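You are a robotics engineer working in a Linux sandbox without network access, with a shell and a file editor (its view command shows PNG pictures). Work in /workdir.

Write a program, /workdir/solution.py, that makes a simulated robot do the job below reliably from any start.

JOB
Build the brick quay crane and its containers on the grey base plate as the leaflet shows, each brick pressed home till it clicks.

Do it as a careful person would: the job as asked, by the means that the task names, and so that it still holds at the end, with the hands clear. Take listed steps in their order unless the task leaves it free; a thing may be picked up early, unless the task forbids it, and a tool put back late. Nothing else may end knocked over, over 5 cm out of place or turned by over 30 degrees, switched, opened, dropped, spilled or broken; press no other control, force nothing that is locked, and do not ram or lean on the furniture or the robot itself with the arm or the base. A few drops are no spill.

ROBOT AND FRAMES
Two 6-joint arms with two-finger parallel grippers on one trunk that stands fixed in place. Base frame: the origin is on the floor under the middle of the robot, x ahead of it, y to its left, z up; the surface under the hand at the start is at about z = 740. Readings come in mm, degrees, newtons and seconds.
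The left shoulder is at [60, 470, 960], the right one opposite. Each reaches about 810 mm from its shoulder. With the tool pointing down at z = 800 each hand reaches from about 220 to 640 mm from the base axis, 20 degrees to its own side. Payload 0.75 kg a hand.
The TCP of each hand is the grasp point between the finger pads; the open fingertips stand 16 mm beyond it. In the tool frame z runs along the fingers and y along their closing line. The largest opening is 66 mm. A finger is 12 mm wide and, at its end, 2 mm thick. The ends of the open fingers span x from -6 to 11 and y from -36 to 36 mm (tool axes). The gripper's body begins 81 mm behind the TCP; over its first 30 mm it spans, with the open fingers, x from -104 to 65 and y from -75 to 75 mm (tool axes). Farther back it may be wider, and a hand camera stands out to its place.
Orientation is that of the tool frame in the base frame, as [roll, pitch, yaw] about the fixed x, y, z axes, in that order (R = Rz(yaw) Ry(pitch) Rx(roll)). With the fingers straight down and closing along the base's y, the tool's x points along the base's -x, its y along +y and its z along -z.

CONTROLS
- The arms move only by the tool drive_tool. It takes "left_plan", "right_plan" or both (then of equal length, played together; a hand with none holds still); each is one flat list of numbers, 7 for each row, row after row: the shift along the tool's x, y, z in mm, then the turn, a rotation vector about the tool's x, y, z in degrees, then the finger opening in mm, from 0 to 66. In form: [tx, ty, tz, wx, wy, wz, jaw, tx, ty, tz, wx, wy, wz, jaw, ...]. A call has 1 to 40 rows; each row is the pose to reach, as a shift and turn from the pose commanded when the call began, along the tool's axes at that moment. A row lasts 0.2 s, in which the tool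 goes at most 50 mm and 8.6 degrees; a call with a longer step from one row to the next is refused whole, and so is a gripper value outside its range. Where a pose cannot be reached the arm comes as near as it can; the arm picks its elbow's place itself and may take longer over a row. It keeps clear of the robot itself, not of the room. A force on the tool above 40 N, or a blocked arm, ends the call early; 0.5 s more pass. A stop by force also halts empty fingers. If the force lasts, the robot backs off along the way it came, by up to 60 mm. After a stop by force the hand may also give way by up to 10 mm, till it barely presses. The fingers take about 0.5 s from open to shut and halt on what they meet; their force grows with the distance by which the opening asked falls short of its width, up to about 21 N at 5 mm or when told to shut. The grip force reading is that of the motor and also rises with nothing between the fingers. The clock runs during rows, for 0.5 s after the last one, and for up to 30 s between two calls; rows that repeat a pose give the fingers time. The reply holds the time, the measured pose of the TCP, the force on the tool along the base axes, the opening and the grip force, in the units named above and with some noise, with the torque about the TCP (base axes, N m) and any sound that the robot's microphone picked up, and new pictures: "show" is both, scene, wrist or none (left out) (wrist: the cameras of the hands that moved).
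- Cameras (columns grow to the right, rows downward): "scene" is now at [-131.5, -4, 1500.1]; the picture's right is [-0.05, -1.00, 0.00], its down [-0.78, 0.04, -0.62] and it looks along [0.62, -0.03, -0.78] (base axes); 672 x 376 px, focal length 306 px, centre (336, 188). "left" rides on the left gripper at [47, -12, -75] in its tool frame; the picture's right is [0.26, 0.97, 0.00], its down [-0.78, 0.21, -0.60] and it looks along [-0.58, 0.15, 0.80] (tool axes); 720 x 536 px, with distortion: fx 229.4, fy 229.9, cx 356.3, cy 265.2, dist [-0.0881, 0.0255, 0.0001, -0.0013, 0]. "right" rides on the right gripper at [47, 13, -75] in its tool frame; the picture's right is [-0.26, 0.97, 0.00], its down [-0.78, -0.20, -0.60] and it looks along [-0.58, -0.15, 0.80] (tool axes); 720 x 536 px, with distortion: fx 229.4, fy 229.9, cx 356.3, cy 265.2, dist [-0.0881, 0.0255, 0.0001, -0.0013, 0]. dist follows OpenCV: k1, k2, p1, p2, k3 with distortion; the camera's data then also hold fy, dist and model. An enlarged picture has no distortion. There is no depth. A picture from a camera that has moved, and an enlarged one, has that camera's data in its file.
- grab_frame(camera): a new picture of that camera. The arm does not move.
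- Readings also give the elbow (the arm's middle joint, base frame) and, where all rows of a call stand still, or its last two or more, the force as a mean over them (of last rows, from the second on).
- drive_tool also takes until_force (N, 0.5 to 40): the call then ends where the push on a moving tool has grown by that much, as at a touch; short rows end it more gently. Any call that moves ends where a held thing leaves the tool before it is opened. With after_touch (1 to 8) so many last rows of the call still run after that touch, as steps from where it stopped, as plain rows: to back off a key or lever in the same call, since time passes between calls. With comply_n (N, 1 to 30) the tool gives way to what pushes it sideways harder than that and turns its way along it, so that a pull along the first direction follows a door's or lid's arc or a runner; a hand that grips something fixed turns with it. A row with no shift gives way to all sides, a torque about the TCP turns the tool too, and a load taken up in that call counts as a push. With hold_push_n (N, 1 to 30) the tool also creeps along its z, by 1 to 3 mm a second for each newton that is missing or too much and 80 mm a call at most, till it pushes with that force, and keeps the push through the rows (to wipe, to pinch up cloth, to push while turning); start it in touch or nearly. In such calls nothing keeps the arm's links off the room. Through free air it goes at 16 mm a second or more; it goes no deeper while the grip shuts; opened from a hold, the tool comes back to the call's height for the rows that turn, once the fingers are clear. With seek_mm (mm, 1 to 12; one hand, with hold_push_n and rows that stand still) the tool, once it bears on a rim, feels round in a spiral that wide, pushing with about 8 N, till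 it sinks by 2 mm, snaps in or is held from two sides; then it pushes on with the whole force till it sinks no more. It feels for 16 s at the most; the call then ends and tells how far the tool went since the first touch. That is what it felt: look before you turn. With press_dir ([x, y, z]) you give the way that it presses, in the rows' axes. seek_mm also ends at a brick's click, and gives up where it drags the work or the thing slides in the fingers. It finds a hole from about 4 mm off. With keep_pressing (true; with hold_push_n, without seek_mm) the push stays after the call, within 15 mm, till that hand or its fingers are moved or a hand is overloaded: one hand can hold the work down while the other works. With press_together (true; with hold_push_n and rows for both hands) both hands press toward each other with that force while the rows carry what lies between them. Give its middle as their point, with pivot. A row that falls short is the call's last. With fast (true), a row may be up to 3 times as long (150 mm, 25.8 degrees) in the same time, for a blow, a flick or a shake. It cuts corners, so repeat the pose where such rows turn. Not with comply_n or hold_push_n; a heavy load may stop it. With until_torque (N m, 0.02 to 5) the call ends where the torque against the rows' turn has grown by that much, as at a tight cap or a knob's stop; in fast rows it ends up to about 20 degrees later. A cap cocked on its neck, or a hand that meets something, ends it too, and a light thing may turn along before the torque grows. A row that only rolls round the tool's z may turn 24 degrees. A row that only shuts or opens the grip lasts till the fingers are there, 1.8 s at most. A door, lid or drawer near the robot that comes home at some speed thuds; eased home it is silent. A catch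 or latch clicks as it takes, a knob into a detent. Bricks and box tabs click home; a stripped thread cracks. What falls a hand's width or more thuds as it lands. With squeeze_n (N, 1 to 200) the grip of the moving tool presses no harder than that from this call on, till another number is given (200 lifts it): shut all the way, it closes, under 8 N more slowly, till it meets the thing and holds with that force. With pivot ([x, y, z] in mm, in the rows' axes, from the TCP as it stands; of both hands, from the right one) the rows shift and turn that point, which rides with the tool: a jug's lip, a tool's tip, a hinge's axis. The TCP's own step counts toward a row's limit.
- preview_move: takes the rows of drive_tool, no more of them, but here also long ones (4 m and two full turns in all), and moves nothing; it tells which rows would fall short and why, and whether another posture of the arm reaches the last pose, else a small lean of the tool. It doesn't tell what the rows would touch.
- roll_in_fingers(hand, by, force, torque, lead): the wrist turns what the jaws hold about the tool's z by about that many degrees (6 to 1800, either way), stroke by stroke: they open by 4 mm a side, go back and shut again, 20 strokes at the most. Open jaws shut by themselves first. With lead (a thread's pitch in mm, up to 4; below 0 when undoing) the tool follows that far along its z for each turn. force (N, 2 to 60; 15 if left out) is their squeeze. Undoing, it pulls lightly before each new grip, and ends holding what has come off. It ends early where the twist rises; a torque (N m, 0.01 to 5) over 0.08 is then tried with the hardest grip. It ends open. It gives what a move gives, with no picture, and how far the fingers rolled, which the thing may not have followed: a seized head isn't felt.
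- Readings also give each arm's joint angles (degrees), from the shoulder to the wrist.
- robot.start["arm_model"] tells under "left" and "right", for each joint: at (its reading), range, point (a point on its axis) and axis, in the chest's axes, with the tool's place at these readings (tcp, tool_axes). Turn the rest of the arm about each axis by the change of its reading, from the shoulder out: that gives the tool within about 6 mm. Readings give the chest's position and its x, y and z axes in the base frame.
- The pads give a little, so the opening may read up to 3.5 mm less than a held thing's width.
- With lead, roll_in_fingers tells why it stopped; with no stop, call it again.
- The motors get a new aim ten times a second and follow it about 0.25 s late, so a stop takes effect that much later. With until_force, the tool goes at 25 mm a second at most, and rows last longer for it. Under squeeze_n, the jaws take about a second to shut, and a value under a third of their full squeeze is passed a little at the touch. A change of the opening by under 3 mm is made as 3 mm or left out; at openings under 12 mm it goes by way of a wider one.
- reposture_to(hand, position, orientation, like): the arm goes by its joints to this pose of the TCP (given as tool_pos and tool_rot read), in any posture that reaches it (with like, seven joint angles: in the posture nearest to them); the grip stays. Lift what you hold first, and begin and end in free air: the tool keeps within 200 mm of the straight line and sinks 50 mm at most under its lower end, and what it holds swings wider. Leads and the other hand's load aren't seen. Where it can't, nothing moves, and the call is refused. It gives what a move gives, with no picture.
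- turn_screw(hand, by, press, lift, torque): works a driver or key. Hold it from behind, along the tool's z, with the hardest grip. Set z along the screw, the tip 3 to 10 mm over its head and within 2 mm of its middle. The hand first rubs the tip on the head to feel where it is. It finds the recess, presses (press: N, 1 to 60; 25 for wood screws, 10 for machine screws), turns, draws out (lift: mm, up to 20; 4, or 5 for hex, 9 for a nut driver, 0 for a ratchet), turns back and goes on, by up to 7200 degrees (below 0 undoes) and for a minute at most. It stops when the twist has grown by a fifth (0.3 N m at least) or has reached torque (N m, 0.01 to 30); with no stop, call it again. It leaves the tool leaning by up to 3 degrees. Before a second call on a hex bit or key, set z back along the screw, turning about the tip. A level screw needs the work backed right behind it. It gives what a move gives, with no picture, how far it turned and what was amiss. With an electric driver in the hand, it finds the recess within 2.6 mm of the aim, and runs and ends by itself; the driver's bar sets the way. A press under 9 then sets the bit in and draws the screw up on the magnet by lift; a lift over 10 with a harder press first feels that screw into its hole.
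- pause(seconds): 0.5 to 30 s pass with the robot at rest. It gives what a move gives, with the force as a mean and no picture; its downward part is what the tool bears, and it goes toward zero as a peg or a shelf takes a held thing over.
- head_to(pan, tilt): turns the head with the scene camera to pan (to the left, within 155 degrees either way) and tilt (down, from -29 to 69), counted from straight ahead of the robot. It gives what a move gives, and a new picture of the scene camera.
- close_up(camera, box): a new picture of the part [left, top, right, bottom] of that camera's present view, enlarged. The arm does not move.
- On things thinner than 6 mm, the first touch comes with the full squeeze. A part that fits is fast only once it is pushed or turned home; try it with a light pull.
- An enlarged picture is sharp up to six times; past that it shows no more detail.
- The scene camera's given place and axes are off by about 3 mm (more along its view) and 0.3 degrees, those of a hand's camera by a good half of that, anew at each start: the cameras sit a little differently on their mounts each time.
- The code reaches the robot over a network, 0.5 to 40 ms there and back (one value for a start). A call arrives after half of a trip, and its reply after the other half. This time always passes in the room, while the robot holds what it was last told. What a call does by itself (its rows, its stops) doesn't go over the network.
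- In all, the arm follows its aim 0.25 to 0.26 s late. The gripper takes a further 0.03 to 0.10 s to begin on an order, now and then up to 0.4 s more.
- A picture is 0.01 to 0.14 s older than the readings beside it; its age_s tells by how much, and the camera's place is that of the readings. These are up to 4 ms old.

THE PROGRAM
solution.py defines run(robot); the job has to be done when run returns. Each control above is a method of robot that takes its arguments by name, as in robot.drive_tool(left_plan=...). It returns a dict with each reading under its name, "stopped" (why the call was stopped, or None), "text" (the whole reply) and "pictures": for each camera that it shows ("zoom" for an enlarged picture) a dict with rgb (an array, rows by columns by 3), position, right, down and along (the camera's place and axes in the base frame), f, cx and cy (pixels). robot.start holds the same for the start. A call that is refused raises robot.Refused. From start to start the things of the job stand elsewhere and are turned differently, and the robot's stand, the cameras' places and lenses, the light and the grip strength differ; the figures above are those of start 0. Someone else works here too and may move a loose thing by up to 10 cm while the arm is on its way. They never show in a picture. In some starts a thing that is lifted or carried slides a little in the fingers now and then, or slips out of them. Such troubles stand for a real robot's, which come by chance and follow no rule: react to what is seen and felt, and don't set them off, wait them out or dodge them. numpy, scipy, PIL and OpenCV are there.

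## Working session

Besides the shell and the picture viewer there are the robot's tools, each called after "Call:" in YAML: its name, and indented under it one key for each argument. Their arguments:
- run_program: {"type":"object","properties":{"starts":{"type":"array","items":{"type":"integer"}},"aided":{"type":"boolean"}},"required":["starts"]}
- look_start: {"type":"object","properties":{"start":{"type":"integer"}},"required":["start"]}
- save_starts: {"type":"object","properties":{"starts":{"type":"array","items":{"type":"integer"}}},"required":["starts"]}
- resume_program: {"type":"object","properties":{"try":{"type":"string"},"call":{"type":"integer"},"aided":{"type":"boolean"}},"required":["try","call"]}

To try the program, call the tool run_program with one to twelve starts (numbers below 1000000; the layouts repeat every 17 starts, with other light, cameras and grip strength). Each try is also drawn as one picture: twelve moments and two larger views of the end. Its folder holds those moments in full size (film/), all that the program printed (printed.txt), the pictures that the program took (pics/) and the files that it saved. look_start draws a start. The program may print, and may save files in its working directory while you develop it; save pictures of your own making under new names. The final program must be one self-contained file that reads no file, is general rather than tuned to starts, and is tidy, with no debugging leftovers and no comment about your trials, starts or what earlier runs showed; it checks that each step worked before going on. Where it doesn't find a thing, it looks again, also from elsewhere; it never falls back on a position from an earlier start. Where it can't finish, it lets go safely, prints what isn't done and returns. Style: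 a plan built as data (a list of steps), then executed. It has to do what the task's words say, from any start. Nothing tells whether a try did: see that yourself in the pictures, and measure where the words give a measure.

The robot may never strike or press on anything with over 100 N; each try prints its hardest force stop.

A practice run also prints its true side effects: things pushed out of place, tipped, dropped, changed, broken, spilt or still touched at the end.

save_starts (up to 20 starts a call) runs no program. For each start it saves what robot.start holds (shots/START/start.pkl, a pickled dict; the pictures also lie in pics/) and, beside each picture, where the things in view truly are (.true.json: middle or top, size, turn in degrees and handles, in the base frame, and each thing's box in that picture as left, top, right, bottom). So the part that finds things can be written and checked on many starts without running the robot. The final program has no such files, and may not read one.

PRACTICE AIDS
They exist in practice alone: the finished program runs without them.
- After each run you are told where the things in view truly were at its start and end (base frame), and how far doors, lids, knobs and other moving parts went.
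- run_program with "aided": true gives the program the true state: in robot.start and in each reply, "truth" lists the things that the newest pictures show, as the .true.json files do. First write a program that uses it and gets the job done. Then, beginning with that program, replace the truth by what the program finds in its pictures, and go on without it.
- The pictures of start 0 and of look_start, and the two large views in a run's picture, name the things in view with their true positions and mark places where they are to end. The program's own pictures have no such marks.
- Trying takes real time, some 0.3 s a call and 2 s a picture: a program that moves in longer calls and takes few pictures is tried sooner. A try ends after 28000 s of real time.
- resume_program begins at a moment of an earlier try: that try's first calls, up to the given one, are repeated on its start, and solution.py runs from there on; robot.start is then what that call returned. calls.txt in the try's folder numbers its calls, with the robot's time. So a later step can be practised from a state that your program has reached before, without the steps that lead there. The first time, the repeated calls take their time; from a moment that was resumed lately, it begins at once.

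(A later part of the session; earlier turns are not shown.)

Call:
run_program:
  starts: [155,156,157,158,159,160,161,162,163,164]
  aided: false

```text
start 155: the program ran to its end; ended at 1140 s after 618 calls; force stops 0; side effects: none; picture: runs/035_start155/film.png
truly, at the start (base frame, mm): grey base plate middle [418.0, -75.0, 745.0], turned 86.0 degrees; red two-by-four brick middle [531.0, -79.0, 752.0], turned 104.0 degrees; blue two-by-four brick middle [529.0, -309.0, 752.0], turned -93.0 degrees; black round brick middle [343.0, 62.0, 752.0], turned 38.0 degrees; black two-by-two brick middle [306.0, -8.0, 752.0], turned -138.0 degrees; black two-by-two brick middle [328.0, -186.0, 752.0], turned -174.0 degrees; green two-by-four brick middle [362.0, 368.0, 752.0], turned 14.0 degrees; white two-by-three brick middle [576.0, 95.0, 752.0], turned -155.0 degrees; yellow two-by-two brick middle [384.0, -211.0, 752.0], turned 151.0 degrees; yellow two-by-two brick middle [551.0, -190.0, 752.0], turned 169.0 degrees; yellow two-by-two brick middle [442.0, -285.0, 752.0], turned -33.0 degrees; yellow two-by-two brick middle [393.0, -378.0, 752.0], turned 51.0 degrees; yellow two-by-ten building plate middle [495.0, 184.0, 745.0], turned -94.0 degrees; blue two-by-two brick middle [585.0, -280.0, 752.0], turned 138.0 degrees; red two-by-two brick middle [403.0, 274.0, 752.0], turned -30.0 degrees; clear blue two-by-two brick middle [473.0, -407.0, 752.0], turned 106.0 degrees
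truly, at the end (base frame, mm): grey base plate middle [414.0, -84.0, 745.0], turned 86.0 degrees; red two-by-four brick middle [385.0, -34.0, 758.0], turned 86.0 degrees; blue two-by-four brick middle [378.0, -129.0, 758.0], turned 86.0 degrees; black round brick middle [431.0, -173.0, 758.0], turned 91.0 degrees; black two-by-two brick middle [450.0, -22.0, 758.0], turned 86.0 degrees; black two-by-two brick middle [443.0, -118.0, 758.0], turned 176.0 degrees; green two-by-four brick middle [384.0, -50.0, 777.0], turned -94.0 degrees; white two-by-three brick middle [379.0, -121.0, 777.0], turned -94.0 degrees; yellow two-by-two brick middle [450.0, -22.0, 777.0], turned -4.0 degrees; yellow two-by-two brick middle [443.0, -118.0, 777.0], turned 86.0 degrees; yellow two-by-two brick middle [450.0, -22.0, 796.0], turned 176.0 degrees; yellow two-by-two brick middle [443.0, -118.0, 796.0], turned -4.0 degrees; yellow two-by-ten building plate middle [445.0, -86.0, 809.0], turned 86.0 degrees; blue two-by-two brick middle [450.0, -22.0, 822.0], turned -94.0 degrees; red two-by-two brick middle [446.0, -70.0, 822.0], turned 176.0 degrees; clear blue two-by-two brick middle [443.0, -118.0, 822.0], turned -4.0 degrees
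panel 10, black drum: the black drum is not where it was

start 156: the program ran to its end; ended at 1209 s after 662 calls; force stops 0; side effects: none; picture: runs/035_start156/film.png
truly, at the start (base frame, mm): grey base plate middle [405.0, -143.0, 745.0], turned 90.0 degrees; red two-by-four brick middle [520.0, -290.0, 752.0], turned 83.0 degrees; blue two-by-four brick middle [308.0, -212.0, 752.0], turned -76.0 degrees; black round brick middle [554.0, -181.0, 752.0], turned 3.0 degrees; black two-by-two brick middle [567.0, -123.0, 752.0], turned 176.0 degrees; black two-by-two brick middle [489.0, -122.0, 752.0], turned 2.0 degrees; green two-by-four brick middle [327.0, 234.0, 752.0], turned 45.0 degrees; white two-by-three brick middle [286.0, 53.0, 752.0], turned 90.0 degrees; yellow two-by-two brick middle [572.0, 133.0, 752.0], turned 29.0 degrees; yellow two-by-two brick middle [360.0, -317.0, 752.0], turned 36.0 degrees; yellow two-by-two brick middle [300.0, -82.0, 752.0], turned 47.0 degrees; yellow two-by-two brick middle [390.0, -455.0, 752.0], turned 38.0 degrees; yellow two-by-ten building plate middle [401.0, 54.0, 745.0], turned 160.0 degrees; blue two-by-two brick middle [437.0, -353.0, 752.0], turned -89.0 degrees; red two-by-two brick middle [526.0, 75.0, 752.0], turned -154.0 degrees; clear blue two-by-two brick middle [511.0, -205.0, 752.0], turned -86.0 degrees
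truly, at the end (base frame, mm): grey base plate middle [400.0, -154.0, 745.0], turned 94.0 degrees; red two-by-four brick middle [365.0, -108.0, 758.0], turned -86.0 degrees; blue two-by-four brick middle [371.0, -204.0, 758.0], turned 94.0 degrees; black round brick middle [430.0, -240.0, 758.0], turned 173.0 degrees; black two-by-two brick middle [434.0, -184.0, 758.0], turned -86.0 degrees; black two-by-two brick middle [427.0, -88.0, 758.0], turned -176.0 degrees; green two-by-four brick middle [366.0, -124.0, 777.0], turned 94.0 degrees; white two-by-three brick middle [370.0, -196.0, 777.0], turned -86.0 degrees; yellow two-by-two brick middle [434.0, -184.0, 797.0], turned 4.0 degrees; yellow two-by-two brick middle [434.0, -184.0, 777.0], turned 4.0 degrees; yellow two-by-two brick middle [427.0, -88.0, 777.0], turned -176.0 degrees; yellow two-by-two brick middle [427.0, -88.0, 797.0], turned -86.0 degrees; yellow two-by-ten building plate middle [431.0, -152.0, 809.0], turned -86.0 degrees; blue two-by-two brick middle [427.0, -88.0, 822.0], turned 94.0 degrees; red two-by-two brick middle [430.0, -136.0, 822.0], turned 4.0 degrees; clear blue two-by-two brick middle [433.0, -184.0, 822.0], turned -176.0 degrees

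start 157: the program ran to its end; ended at 1275 s after 655 calls; force stops 0; side effects: none; picture: runs/035_start157/film.png
truly, at the start (base frame, mm): grey base plate middle [511.0, -122.0, 745.0], turned -58.0 degrees; red two-by-four brick middle [577.0, -286.0, 752.0], turned 88.0 degrees; blue two-by-four brick middle [343.0, -72.0, 752.0], turned -68.0 degrees; black round brick middle [627.0, 137.0, 752.0], turned -139.0 degrees; black two-by-two brick middle [345.0, -199.0, 752.0], turned -66.0 degrees; black two-by-two brick middle [312.0, -256.0, 752.0], turned 10.0 degrees; green two-by-four brick middle [330.0, 170.0, 752.0], turned -68.0 degrees; white two-by-three brick middle [341.0, 86.0, 752.0], turned 1.0 degrees; yellow two-by-two brick middle [576.0, 23.0, 752.0], turned -9.0 degrees; yellow two-by-two brick middle [455.0, -282.0, 752.0], turned 95.0 degrees; yellow two-by-two brick middle [276.0, -70.0, 752.0], turned -144.0 degrees; yellow two-by-two brick middle [564.0, -436.0, 752.0], turned -26.0 degrees; yellow two-by-ten building plate middle [441.0, 158.0, 745.0], turned -114.0 degrees; blue two-by-two brick middle [307.0, -353.0, 752.0], turned -145.0 degrees; red two-by-two brick middle [528.0, 99.0, 752.0], turned 175.0 degrees; clear blue two-by-two brick middle [456.0, -382.0, 752.0], turned 112.0 degrees
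truly, at the end (base frame, mm): grey base plate middle [485.0, -146.0, 745.0], turned -58.0 degrees; red two-by-four brick middle [433.0, -122.0, 758.0], turned -58.0 degrees; blue two-by-four brick middle [483.0, -204.0, 758.0], turned 122.0 degrees; black round brick middle [552.0, -208.0, 758.0], turned 114.0 degrees; black two-by-two brick middle [479.0, -75.0, 758.0], turned -58.0 degrees; black two-by-two brick middle [529.0, -157.0, 758.0], turned 32.0 degrees; green two-by-four brick middle [441.0, -135.0, 777.0], turned 122.0 degrees; white two-by-three brick middle [479.0, -197.0, 777.0], turned -58.0 degrees; yellow two-by-two brick middle [529.0, -157.0, 797.0], turned -148.0 degrees; yellow two-by-two brick middle [479.0, -75.0, 777.0], turned 121.0 degrees; yellow two-by-two brick middle [529.0, -157.0, 777.0], turned 32.0 degrees; yellow two-by-two brick middle [479.0, -75.0, 796.0], turned -59.0 degrees; yellow two-by-ten building plate middle [512.0, -129.0, 809.0], turned -58.0 degrees; blue two-by-two brick middle [479.0, -75.0, 822.0], turned 31.0 degrees; red two-by-two brick middle [504.0, -116.0, 822.0], turned -58.0 degrees; clear blue two-by-two brick middle [529.0, -157.0, 822.0], turned 32.0 degrees
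panel 7, yellow beam: the yellow beam is not where it was

start 158: the program ran to its end; ended at 1130 s after 612 calls; force stops 0; side effects: none; picture: runs/035_start158/film.png
truly, at the start (base frame, mm): grey base plate middle [401.0, -73.0, 745.0], turned 90.0 degrees; red two-by-four brick middle [324.0, -278.0, 752.0], turned -8.0 degrees; blue two-by-four brick middle [481.0, -237.0, 752.0], turned -120.0 degrees; black round brick middle [440.0, 50.0, 752.0], turned -157.0 degrees; black two-by-two brick middle [651.0, 132.0, 752.0], turned 34.0 degrees; black two-by-two brick middle [514.0, 76.0, 752.0], turned -50.0 degrees; green two-by-four brick middle [311.0, 74.0, 752.0], turned 82.0 degrees; white two-by-three brick middle [310.0, 342.0, 752.0], turned -83.0 degrees; yellow two-by-two brick middle [539.0, -87.0, 752.0], turned -56.0 degrees; yellow two-by-two brick middle [543.0, -315.0, 752.0], turned 43.0 degrees; yellow two-by-two brick middle [306.0, -1.0, 752.0], turned 145.0 degrees; yellow two-by-two brick middle [528.0, -159.0, 752.0], turned -107.0 degrees; yellow two-by-ten building plate middle [411.0, 192.0, 745.0], turned 73.0 degrees; blue two-by-two brick middle [291.0, -92.0, 752.0], turned -115.0 degrees; red two-by-two brick middle [561.0, 153.0, 752.0], turned -11.0 degrees; clear blue two-by-two brick middle [379.0, -212.0, 752.0], turned 133.0 degrees
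truly, at the end (base frame, mm): grey base plate middle [392.0, -77.0, 745.0], turned 90.0 degrees; red two-by-four brick middle [359.0, -29.0, 758.0], turned 90.0 degrees; blue two-by-four brick middle [360.0, -125.0, 758.0], turned 90.0 degrees; black round brick middle [416.0, -165.0, 758.0], turned -141.0 degrees; black two-by-two brick middle [424.0, -109.0, 758.0], turned -180.0 degrees; black two-by-two brick middle [423.0, -13.0, 758.0], turned -90.0 degrees; green two-by-four brick middle [359.0, -45.0, 777.0], turned -90.0 degrees; white two-by-three brick middle [360.0, -117.0, 777.0], turned -90.0 degrees; yellow two-by-two brick middle [424.0, -109.0, 797.0], turned -90.0 degrees; yellow two-by-two brick middle [423.0, -13.0, 796.0], turned -90.0 degrees; yellow two-by-two brick middle [423.0, -13.0, 777.0], turned -90.0 degrees; yellow two-by-two brick middle [424.0, -109.0, 777.0], turned -180.0 degrees; yellow two-by-ten building plate middle [424.0, -77.0, 809.0], turned -90.0 degrees; blue two-by-two brick middle [423.0, -13.0, 822.0], turned -180.0 degrees; red two-by-two brick middle [423.0, -61.0, 822.0], turned -90.0 degrees; clear blue two-by-two brick middle [424.0, -109.0, 822.0], turned 1.0 degrees
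panel 2, red 2x4: the red 2x4 is not where it was

start 159: the program ran to its end; ended at 1158 s after 636 calls; force stops 0; side effects: none; picture: runs/035_start159/film.png
truly, at the start (base frame, mm): grey base plate middle [344.0, -135.0, 745.0], turned 102.0 degrees; red two-by-four brick middle [523.0, -236.0, 752.0], turned -42.0 degrees; blue two-by-four brick middle [482.0, -320.0, 752.0], turned 120.0 degrees; black round brick middle [514.0, -42.0, 752.0], turned -27.0 degrees; black two-by-two brick middle [375.0, 79.0, 752.0], turned 80.0 degrees; black two-by-two brick middle [552.0, -466.0, 752.0], turned 156.0 degrees; green two-by-four brick middle [323.0, 281.0, 752.0], turned 58.0 degrees; white two-by-three brick middle [414.0, 22.0, 752.0], turned -176.0 degrees; yellow two-by-two brick middle [579.0, 187.0, 752.0], turned -64.0 degrees; yellow two-by-two brick middle [310.0, -281.0, 752.0], turned -23.0 degrees; yellow two-by-two brick middle [302.0, -370.0, 752.0], turned 102.0 degrees; yellow two-by-two brick middle [382.0, -324.0, 752.0], turned -121.0 degrees; yellow two-by-ten building plate middle [452.0, 152.0, 745.0], turned -105.0 degrees; blue two-by-two brick middle [324.0, -446.0, 752.0], turned -1.0 degrees; red two-by-two brick middle [522.0, 147.0, 752.0], turned -77.0 degrees; clear blue two-by-two brick middle [503.0, -126.0, 752.0], turned -163.0 degrees
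truly, at the end (base frame, mm): grey base plate middle [345.0, -135.0, 745.0], turned 102.0 degrees; red two-by-four brick middle [304.0, -95.0, 758.0], turned 102.0 degrees; blue two-by-four brick middle [324.0, -189.0, 758.0], turned -78.0 degrees; black round brick middle [387.0, -216.0, 758.0], turned 64.0 degrees; black two-by-two brick middle [383.0, -160.0, 758.0], turned 102.0 degrees; black two-by-two brick middle [363.0, -66.0, 758.0], turned -78.0 degrees; green two-by-four brick middle [307.0, -111.0, 777.0], turned -78.0 degrees; white two-by-three brick middle [323.0, -181.0, 777.0], turned -78.0 degrees; yellow two-by-two brick middle [383.0, -160.0, 797.0], turned 12.0 degrees; yellow two-by-two brick middle [363.0, -66.0, 777.0], turned -168.0 degrees; yellow two-by-two brick middle [363.0, -66.0, 797.0], turned -168.0 degrees; yellow two-by-two brick middle [383.0, -160.0, 777.0], turned 102.0 degrees; yellow two-by-ten building plate middle [376.0, -129.0, 809.0], turned 102.0 degrees; blue two-by-two brick middle [363.0, -66.0, 822.0], turned -168.0 degrees; red two-by-two brick middle [373.0, -113.0, 822.0], turned 12.0 degrees; clear blue two-by-two brick middle [383.0, -160.0, 822.0], turned 102.0 degrees
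panel 2, red 2x4: the red 2x4 is not where it was

start 160: the program ran to its end; ended at 1246 s after 666 calls; force stops 0; side effects: none; picture: runs/035_start160/film.png
truly, at the start (base frame, mm): grey base plate middle [386.0, -108.0, 745.0], turned -173.0 degrees; red two-by-four brick middle [508.0, -216.0, 752.0], turned 5.0 degrees; blue two-by-four brick middle [354.0, -242.0, 752.0], turned 71.0 degrees; black round brick middle [284.0, 188.0, 752.0], turned 170.0 degrees; black two-by-two brick middle [537.0, -101.0, 752.0], turned 35.0 degrees; black two-by-two brick middle [582.0, -272.0, 752.0], turned -120.0 degrees; green two-by-four brick middle [311.0, 368.0, 752.0], turned 8.0 degrees; white two-by-three brick middle [337.0, 1.0, 752.0], turned 30.0 degrees; yellow two-by-two brick middle [678.0, 166.0, 752.0], turned -156.0 degrees; yellow two-by-two brick middle [440.0, -214.0, 752.0], turned -92.0 degrees; yellow two-by-two brick middle [413.0, 86.0, 752.0], turned 74.0 degrees; yellow two-by-two brick middle [507.0, -378.0, 752.0], turned -102.0 degrees; yellow two-by-ten building plate middle [396.0, 250.0, 745.0], turned -12.0 degrees; blue two-by-two brick middle [406.0, -336.0, 752.0], turned -122.0 degrees; red two-by-two brick middle [555.0, 201.0, 752.0], turned -146.0 degrees; clear blue two-by-two brick middle [500.0, -286.0, 752.0], turned 115.0 degrees
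truly, at the end (base frame, mm): grey base plate middle [388.0, -109.0, 745.0], turned -173.0 degrees; red two-by-four brick middle [432.0, -71.0, 758.0], turned -173.0 degrees; blue two-by-four brick middle [336.0, -83.0, 758.0], turned -173.0 degrees; black round brick middle [303.0, -143.0, 758.0], turned -165.0 degrees; black two-by-two brick middle [360.0, -144.0, 758.0], turned -83.0 degrees; black two-by-two brick middle [455.0, -133.0, 758.0], turned 97.0 degrees; green two-by-four brick middle [416.0, -73.0, 777.0], turned -173.0 degrees; white two-by-three brick middle [344.0, -82.0, 777.0], turned -173.0 degrees; yellow two-by-two brick middle [360.0, -144.0, 797.0], turned -173.0 degrees; yellow two-by-two brick middle [455.0, -133.0, 777.0], turned 97.0 degrees; yellow two-by-two brick middle [455.0, -133.0, 797.0], turned 97.0 degrees; yellow two-by-two brick middle [360.0, -144.0, 777.0], turned 97.0 degrees; yellow two-by-ten building plate middle [391.0, -141.0, 809.0], turned -173.0 degrees; blue two-by-two brick middle [455.0, -133.0, 822.0], turned 7.0 degrees; red two-by-two brick middle [407.0, -139.0, 822.0], turned -83.0 degrees; clear blue two-by-two brick middle [359.0, -144.0, 822.0], turned -83.0 degrees

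start 161: the program ran to its end; ended at 1244 s after 660 calls; force stops 0; side effects: none; picture: runs/035_start161/film.png
truly, at the start (base frame, mm): grey base plate middle [447.0, -117.0, 745.0], turned 91.0 degrees; red two-by-four brick middle [502.0, -313.0, 752.0], turned -117.0 degrees; blue two-by-four brick middle [556.0, -165.0, 752.0], turned 11.0 degrees; black round brick middle [379.0, 8.0, 752.0], turned 18.0 degrees; black two-by-two brick middle [402.0, 285.0, 752.0], turned -153.0 degrees; black two-by-two brick middle [350.0, -443.0, 752.0], turned 165.0 degrees; green two-by-four brick middle [470.0, 168.0, 752.0], turned -80.0 degrees; white two-by-three brick middle [639.0, 121.0, 752.0], turned 170.0 degrees; yellow two-by-two brick middle [623.0, 188.0, 752.0], turned -118.0 degrees; yellow two-by-two brick middle [440.0, -461.0, 752.0], turned -36.0 degrees; yellow two-by-two brick middle [357.0, -138.0, 752.0], turned -117.0 degrees; yellow two-by-two brick middle [353.0, -373.0, 752.0], turned 90.0 degrees; yellow two-by-ten building plate middle [578.0, 35.0, 745.0], turned -10.0 degrees; blue two-by-two brick middle [425.0, -289.0, 752.0], turned 140.0 degrees; red two-by-two brick middle [424.0, 52.0, 752.0], turned -11.0 degrees; clear blue two-by-two brick middle [615.0, -313.0, 752.0], turned 76.0 degrees
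truly, at the end (base frame, mm): grey base plate middle [444.0, -121.0, 745.0], turned 94.0 degrees; red two-by-four brick middle [409.0, -75.0, 758.0], turned 94.0 degrees; blue two-by-four brick middle [415.0, -171.0, 758.0], turned 94.0 degrees; black round brick middle [474.0, -207.0, 758.0], turned 146.0 degrees; black two-by-two brick middle [478.0, -151.0, 758.0], turned 94.0 degrees; black two-by-two brick middle [472.0, -55.0, 758.0], turned 4.0 degrees; green two-by-four brick middle [410.0, -91.0, 777.0], turned 94.0 degrees; white two-by-three brick middle [415.0, -163.0, 777.0], turned 94.0 degrees; yellow two-by-two brick middle [478.0, -151.0, 797.0], turned -176.0 degrees; yellow two-by-two brick middle [472.0, -55.0, 797.0], turned -176.0 degrees; yellow two-by-two brick middle [472.0, -55.0, 777.0], turned 4.0 degrees; yellow two-by-two brick middle [478.0, -151.0, 777.0], turned -86.0 degrees; yellow two-by-ten building plate middle [476.0, -119.0, 809.0], turned -86.0 degrees; blue two-by-two brick middle [472.0, -55.0, 822.0], turned 4.0 degrees; red two-by-two brick middle [475.0, -103.0, 822.0], turned 4.0 degrees; clear blue two-by-two brick middle [478.0, -151.0, 822.0], turned -176.0 degrees
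panel 7, yellow beam: the left arm was stopped in row 7 (left hand): the held thing left the tool; the commanded pose is now the measured one

start 162: the program ran to its end; ended at 1187 s after 652 calls; force stops 0; side effects: none; picture: runs/035_start162/film.png
truly, at the start (base frame, mm): grey base plate middle [400.0, -276.0, 745.0], turned 93.0 degrees; red two-by-four brick middle [299.0, -374.0, 752.0], turned 63.0 degrees; blue two-by-four brick middle [280.0, -494.0, 752.0], turned -72.0 degrees; black round brick middle [413.0, 195.0, 752.0], turned 118.0 degrees; black two-by-two brick middle [297.0, 143.0, 752.0], turned 66.0 degrees; black two-by-two brick middle [493.0, -443.0, 752.0], turned -171.0 degrees; green two-by-four brick middle [285.0, -120.0, 752.0], turned 163.0 degrees; white two-by-three brick middle [355.0, -33.0, 752.0], turned -135.0 degrees; yellow two-by-two brick middle [284.0, 54.0, 752.0], turned -151.0 degrees; yellow two-by-two brick middle [526.0, -332.0, 752.0], turned 174.0 degrees; yellow two-by-two brick middle [360.0, -539.0, 752.0], turned -52.0 degrees; yellow two-by-two brick middle [307.0, -303.0, 752.0], turned 163.0 degrees; yellow two-by-ten building plate middle [430.0, 3.0, 745.0], turned -85.0 degrees; blue two-by-two brick middle [548.0, -233.0, 752.0], turned 155.0 degrees; red two-by-two brick middle [489.0, -176.0, 752.0], turned 1.0 degrees; clear blue two-by-two brick middle [418.0, -457.0, 752.0], turned 21.0 degrees
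truly, at the end (base frame, mm): grey base plate middle [401.0, -276.0, 745.0], turned 94.0 degrees; red two-by-four brick middle [365.0, -230.0, 758.0], turned 94.0 degrees; blue two-by-four brick middle [373.0, -326.0, 758.0], turned 94.0 degrees; black round brick middle [432.0, -361.0, 758.0], turned 49.0 degrees; black two-by-two brick middle [435.0, -305.0, 758.0], turned -86.0 degrees; black two-by-two brick middle [428.0, -209.0, 758.0], turned 4.0 degrees; green two-by-four brick middle [366.0, -246.0, 777.0], turned -86.0 degrees; white two-by-three brick middle [372.0, -318.0, 777.0], turned 94.0 degrees; yellow two-by-two brick middle [435.0, -305.0, 797.0], turned -86.0 degrees; yellow two-by-two brick middle [435.0, -305.0, 777.0], turned 4.0 degrees; yellow two-by-two brick middle [428.0, -209.0, 797.0], turned -175.0 degrees; yellow two-by-two brick middle [428.0, -209.0, 777.0], turned -86.0 degrees; yellow two-by-ten building plate middle [432.0, -273.0, 809.0], turned 94.0 degrees; blue two-by-two brick middle [427.0, -209.0, 822.0], turned 5.0 degrees; red two-by-two brick middle [431.0, -257.0, 822.0], turned -86.0 degrees; clear blue two-by-two brick middle [435.0, -305.0, 822.0], turned -86.0 degrees
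panel 2, black bollard: the black bollard is not where it was

start 163: the program ran to its end; ended at 1228 s after 670 calls; force stops 0; side effects: none; picture: runs/035_start163/film.png
truly, at the start (base frame, mm): grey base plate middle [453.0, -16.0, 745.0], turned 95.0 degrees; red two-by-four brick middle [601.0, 46.0, 752.0], turned 59.0 degrees; blue two-by-four brick middle [417.0, -231.0, 752.0], turned -67.0 degrees; black round brick middle [713.0, 234.0, 752.0], turned 151.0 degrees; black two-by-two brick middle [341.0, 115.0, 752.0], turned 11.0 degrees; black two-by-two brick middle [546.0, -261.0, 752.0], turned -11.0 degrees; green two-by-four brick middle [385.0, 333.0, 752.0], turned 151.0 degrees; white two-by-three brick middle [555.0, 203.0, 752.0], turned 94.0 degrees; yellow two-by-two brick middle [521.0, -182.0, 752.0], turned 15.0 degrees; yellow two-by-two brick middle [550.0, -60.0, 752.0], turned -157.0 degrees; yellow two-by-two brick middle [358.0, -105.0, 752.0], turned 75.0 degrees; yellow two-by-two brick middle [336.0, -19.0, 752.0], turned 172.0 degrees; yellow two-by-ten building plate middle [488.0, 227.0, 745.0], turned -100.0 degrees; blue two-by-two brick middle [616.0, -167.0, 752.0], turned 85.0 degrees; red two-by-two brick middle [614.0, 200.0, 752.0], turned 141.0 degrees; clear blue two-by-two brick middle [612.0, -70.0, 752.0], turned -26.0 degrees
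truly, at the end (base frame, mm): grey base plate middle [448.0, -7.0, 745.0], turned 94.0 degrees; red two-by-four brick middle [413.0, 39.0, 758.0], turned 94.0 degrees; blue two-by-four brick middle [419.0, -57.0, 758.0], turned 94.0 degrees; black round brick middle [478.0, -93.0, 758.0], turned 107.0 degrees; black two-by-two brick middle [476.0, 59.0, 758.0], turned -86.0 degrees; black two-by-two brick middle [482.0, -36.0, 758.0], turned -86.0 degrees; green two-by-four brick middle [414.0, 23.0, 777.0], turned -86.0 degrees; white two-by-three brick middle [419.0, -49.0, 777.0], turned -86.0 degrees; yellow two-by-two brick middle [475.0, 59.0, 797.0], turned 4.0 degrees; yellow two-by-two brick middle [482.0, -36.0, 797.0], turned -176.0 degrees; yellow two-by-two brick middle [482.0, -36.0, 777.0], turned 4.0 degrees; yellow two-by-two brick middle [476.0, 59.0, 777.0], turned -86.0 degrees; yellow two-by-ten building plate middle [480.0, -4.0, 809.0], turned 94.0 degrees; blue two-by-two brick middle [475.0, 59.0, 822.0], turned -176.0 degrees; red two-by-two brick middle [478.0, 11.0, 822.0], turned 94.0 degrees; clear blue two-by-two brick middle [482.0, -36.0, 822.0], turned 4.0 degrees
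panel 5, yellow 2x2: the yellow 2x2 is not where it was

start 164: the program ran to its end; ended at 940 s after 550 calls; force stops 0; side effects: none; picture: runs/035_start164/film.png
truly, at the start (base frame, mm): grey base plate middle [401.0, -273.0, 745.0], turned 90.0 degrees; red two-by-four brick middle [301.0, -250.0, 752.0], turned 131.0 degrees; blue two-by-four brick middle [395.0, -459.0, 752.0], turned 86.0 degrees; black round brick middle [433.0, -143.0, 752.0], turned 59.0 degrees; black two-by-two brick middle [526.0, -320.0, 752.0], turned 2.0 degrees; black two-by-two brick middle [291.0, -604.0, 752.0], turned 141.0 degrees; green two-by-four brick middle [510.0, 32.0, 752.0], turned 87.0 degrees; white two-by-three brick middle [487.0, -239.0, 752.0], turned -79.0 degrees; yellow two-by-two brick middle [501.0, -393.0, 752.0], turned 45.0 degrees; yellow two-by-two brick middle [481.0, -485.0, 752.0], turned -125.0 degrees; yellow two-by-two brick middle [327.0, -546.0, 752.0], turned 175.0 degrees; yellow two-by-two brick middle [460.0, -602.0, 752.0], turned -146.0 degrees; yellow two-by-ten building plate middle [397.0, -10.0, 745.0], turned -84.0 degrees; blue two-by-two brick middle [382.0, -614.0, 752.0], turned 41.0 degrees; red two-by-two brick middle [666.0, -109.0, 752.0], turned 101.0 degrees; clear blue two-by-two brick middle [331.0, -403.0, 752.0], turned -89.0 degrees
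truly, at the end (base frame, mm): grey base plate middle [398.0, -278.0, 745.0], turned 92.0 degrees; red two-by-four brick middle [364.0, -231.0, 758.0], turned -88.0 degrees; blue two-by-four brick middle [367.0, -327.0, 758.0], turned -88.0 degrees; black round brick middle [424.0, -366.0, 758.0], turned -24.0 degrees; black two-by-two brick middle [428.0, -214.0, 758.0], turned -88.0 degrees; black two-by-two brick middle [431.0, -309.0, 758.0], turned 2.0 degrees; green two-by-four brick middle [365.0, -247.0, 777.0], turned 92.0 degrees; white two-by-three brick middle [367.0, -319.0, 777.0], turned 92.0 degrees; yellow two-by-two brick middle [428.0, -214.0, 777.0], turned -88.0 degrees; yellow two-by-two brick middle [431.0, -309.0, 777.0], turned 92.0 degrees; yellow two-by-two brick middle [428.0, -214.0, 796.0], turned 2.0 degrees; yellow two-by-two brick middle [431.0, -309.0, 797.0], turned 92.0 degrees; yellow two-by-ten building plate middle [430.0, -277.0, 809.0], turned 92.0 degrees; blue two-by-two brick middle [428.0, -214.0, 822.0], turned -88.0 degrees; red two-by-two brick middle [429.0, -261.0, 822.0], turned 2.0 degrees; clear blue two-by-two brick middle [431.0, -309.0, 822.0], turned -178.0 degrees
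```

```bash
cd /workdir && md5sum solution.py && wc -l solution.py && ls runs | tail -15 && cat dev/heights.py | head -80
```

```text
d2e161b6da2b02018043ea1727ee6818  solution.py
2062 solution.py
031_start153
031_start154
032_start149
033_start149
034_start149
035_start155
035_start156
035_start157
035_start158
035_start159
035_start160
035_start161
035_start162
035_start163
035_start164
# height of each top part over its seat, from the last head survey of each run
exec(open('/workdir/dev/rp.py').read())
def pic(f): return Picture(dict(json.load(open(f[:-4]+'.json')),rgb=cv2.imread(f)[:,:,::-1]))
TOP=[2,5,6,15,16,17,18]
print(' '*14,*[PLAN[k].kind.split()[-1].rjust(12) for k in TOP])
crops=[]
for a in sys.argv[1:]:
  for d in sorted(glob.glob('/workdir/runs/'+a)):
    files=sorted(glob.glob(d+'/pics/*.png'),key=lambda f:int(os.path.basename(f).split('_')[0]))
    k=max(i for i,f in enumerate(files) if f.endswith('scene.png'))
    p=stitch(pic(files[k]),[pic(f) for f in files[k+1:k+7]]); s=Survey(p)
    shape=shape_of('base plate',tuple(PLAN))
    near=lambda c:cv2.GaussianBlur(np.float32(s.coloured([c])&s.top),(0,0),40)
    w=near('green')*near('yellow')*near('red')*near('blue'); y,x=np.unravel_index(w.argmax(),w.shape)
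    c=on_level(p.pose,p.rays(np.array([x,y],float)),TABLE+30)
    guesses=[inverse(p.pose)@offset(c[0],c[1],TABLE,rz=yaw) for yaw in range(0,360,2)]
    f=s.fit(shape,search_near(p,shape,guesses,70,(),6))
    f=fit_shape(p,shape,inverse(p.pose)@f.pose,(),(1.5,1,1),(5,5,5,1,1,2))
    row=[]
    for k in TOP:
        st=PLAN[k]; rest=shape_of('base plate',tuple(o for o in PLAN if o is not st)); seat=f.pose@pose(seat_of(st))
        g=max((fit_shape(p,shape_of(st.kind),seat@offset(z=z),[(rest,f.pose)],(2,1.2,1),(.03,.03,3,.05,.05,3 if KINDS[st.kind].form=='round' else .05)) for z in (0,1.5,3)),key=lambda g:g.score)
        row.append('%+5.1f (%.2f)'%((inverse(seat)@g.pose)[2,3],g.score))
    print(d.split('_')[-1],'%.2f '%f.score,*[r.rjust(12) for r in row],flush=True)
    m=p.project(apply(f.pose,(0,0,40)))
    im=cv2.resize(cv2.getRectSubPix(p.rgb,(400,360),tuple(map(float,m.round()))),(900,810),interpolation=cv2.INTER_CUBIC); cv2.putText(im,d.split('/')[-1],(5,28),0,0.9,(255,0,0),2)
    cv2.imwrite('/tmp/end_%s.png'%d.split('start')[-1],im[...,::-1])
```

```bash
cd /workdir && ls runs/035_start155 && ls runs/035_start155/pics | tail -5
```

```text
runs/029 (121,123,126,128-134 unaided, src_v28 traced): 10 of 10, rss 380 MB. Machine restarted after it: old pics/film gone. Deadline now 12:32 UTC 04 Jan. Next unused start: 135
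solution.py = clean src_v28; run 030 (135-144 unaided) = first clean run
runs/030 (135-144 unaided, clean src_v28, md5 5b8b772d): all ran to end, no force stops, no side effects; truth z ok (138 white 2x3 z=778 -> check); to verify with dev/ends.py
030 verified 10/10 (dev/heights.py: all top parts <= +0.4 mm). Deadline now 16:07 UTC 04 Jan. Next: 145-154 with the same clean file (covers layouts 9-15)
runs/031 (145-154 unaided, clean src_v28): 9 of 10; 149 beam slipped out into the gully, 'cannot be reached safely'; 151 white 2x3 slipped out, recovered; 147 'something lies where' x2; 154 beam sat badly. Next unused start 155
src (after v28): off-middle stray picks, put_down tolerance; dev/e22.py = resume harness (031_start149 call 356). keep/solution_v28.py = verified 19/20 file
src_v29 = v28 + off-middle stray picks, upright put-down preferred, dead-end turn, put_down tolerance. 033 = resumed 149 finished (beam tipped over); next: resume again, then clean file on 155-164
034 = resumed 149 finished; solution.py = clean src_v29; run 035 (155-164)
calls.txt
film
film.png
pics
printed.txt
solution.py
667_zoom.png
668_zoom.json
668_zoom.png
669_zoom.json
669_zoom.png
```

```bash
cd /workdir && timeout 560 python dev/heights.py '035*'
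```

```text
                    bollard          2x4          2x3         roof        slope         drum         lamp
start155 0.72   -0.4 (0.76)  +0.2 (0.85)  +0.2 (0.64)  -0.0 (0.72)  -0.3 (0.79)  -0.5 (0.75)  -0.5 (0.72)
start156 0.70   +0.0 (0.66)  +0.1 (0.80)  +0.2 (0.79)  +0.0 (0.74)  -0.6 (0.85)  -0.3 (0.71)  -0.5 (0.73)
start157 0.67   -0.3 (0.62)  -0.0 (0.73)  +0.1 (0.73)  -0.0 (0.73)  -0.3 (0.76)  -0.4 (0.63)  -0.2 (0.69)
start158 0.74   -0.3 (0.75)  +0.2 (0.84)  -0.1 (0.81)  -0.1 (0.82)  -0.5 (0.79)  -0.3 (0.73)  -0.6 (0.68)
start159 0.72   -0.1 (0.75)  +0.0 (0.77)  +0.2 (0.77)  +0.1 (0.76)  -0.5 (0.80)  -0.3 (0.73)  -0.7 (0.76)
start160 0.75   -0.3 (0.73)  +0.0 (0.76)  +0.0 (0.85)  +0.2 (0.83)  +0.1 (0.80)  -0.1 (0.71)  -0.3 (0.73)
start161 0.72   -0.1 (0.73)  -0.2 (0.84)  -0.1 (0.80)  +0.0 (0.75)  +0.0 (0.85)  -0.2 (0.74)  -0.3 (0.69)
start162 0.70   -0.2 (0.69)  +0.2 (0.80)  +0.1 (0.77)  -0.1 (0.67)  -0.7 (0.79)  -0.6 (0.68)  +0.2 (0.57)
start163 0.65   -0.1 (0.68)  +0.3 (0.76)  +0.3 (0.78)  -0.4 (0.71)  -0.6 (0.75)  -0.5 (0.72)  -0.9 (0.70)
start164 0.73   -0.2 (0.73)  -0.0 (0.81)  -0.1 (0.74)  +0.1 (0.75)  -0.4 (0.83)  -0.2 (0.73)  +0.1 (0.76)
```

```bash
cd /workdir && for d in runs/035*; do echo "== $d"; cat $d/printed.txt | cut -c1-200; cmp $d/solution.py solution.py; done
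```

```text
== runs/035_start155
panel 10, black drum: the black drum is not where it was
== runs/035_start156
== runs/035_start157
panel 7, yellow beam: the yellow beam is not where it was
== runs/035_start158
panel 2, red 2x4: the red 2x4 is not where it was
== runs/035_start159
panel 2, red 2x4: the red 2x4 is not where it was
== runs/035_start160
== runs/035_start161
panel 7, yellow beam: the left arm was stopped in row 7 (left hand): the held thing left the tool; the commanded pose is now the measured one
== runs/035_start162
panel 2, black bollard: the black bollard is not where it was
== runs/035_start163
panel 5, yellow 2x2: the yellow 2x2 is not where it was
== runs/035_start164
```

```bash
cd /workdir && python -c "
import cv2,numpy as np
ims=[cv2.resize(cv2.imread('/tmp/end_%d.png'%n),(400,360),interpolation=cv2.INTER_AREA) for n in range(155,165)]
cv2.imwrite('/tmp/ends035.png',np.vstack([np.hstack(ims[:5]),np.hstack(ims[5:])]))
"; grep -nE "open\(|imread|imwrite|pickle|truth|np\.load" solution.py | head
```

```text
(no output)
```

View /tmp/ends035.png

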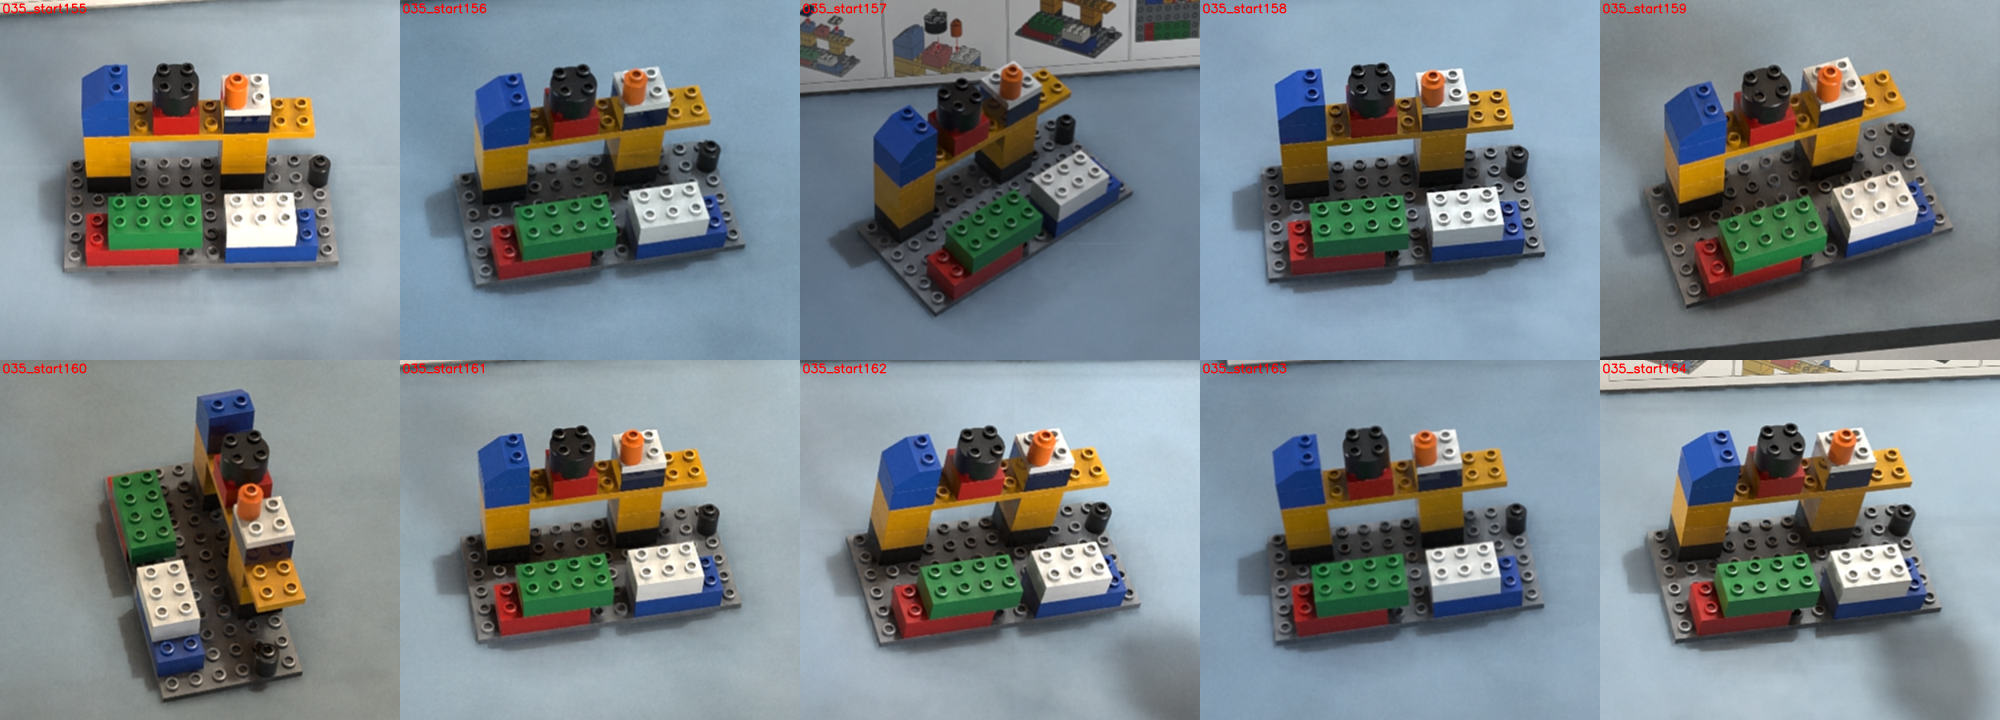

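```bash
cd /workdir && python -c "
import cv2,numpy as np,glob,os
rows=[]
for n in (157,160):
    fs=sorted(glob.glob('runs/035_start%d/pics/*scene.png'%n),key=lambda f:int(os.path.basename(f).split('_')[0]))
    print(fs[0],fs[-1])
    rows.append(np.hstack([cv2.resize(cv2.imread(f),None,fx=1.45,fy=1.45,interpolation=cv2.INTER_CUBIC) for f in (fs[0],fs[-1])]))
cv2.imwrite('/tmp/first_last.png',np.vstack(rows))
"
```

```text
runs/035_start157/pics/000_scene.png runs/035_start157/pics/701_scene.png
runs/035_start160/pics/000_scene.png runs/035_start160/pics/712_scene.png
```

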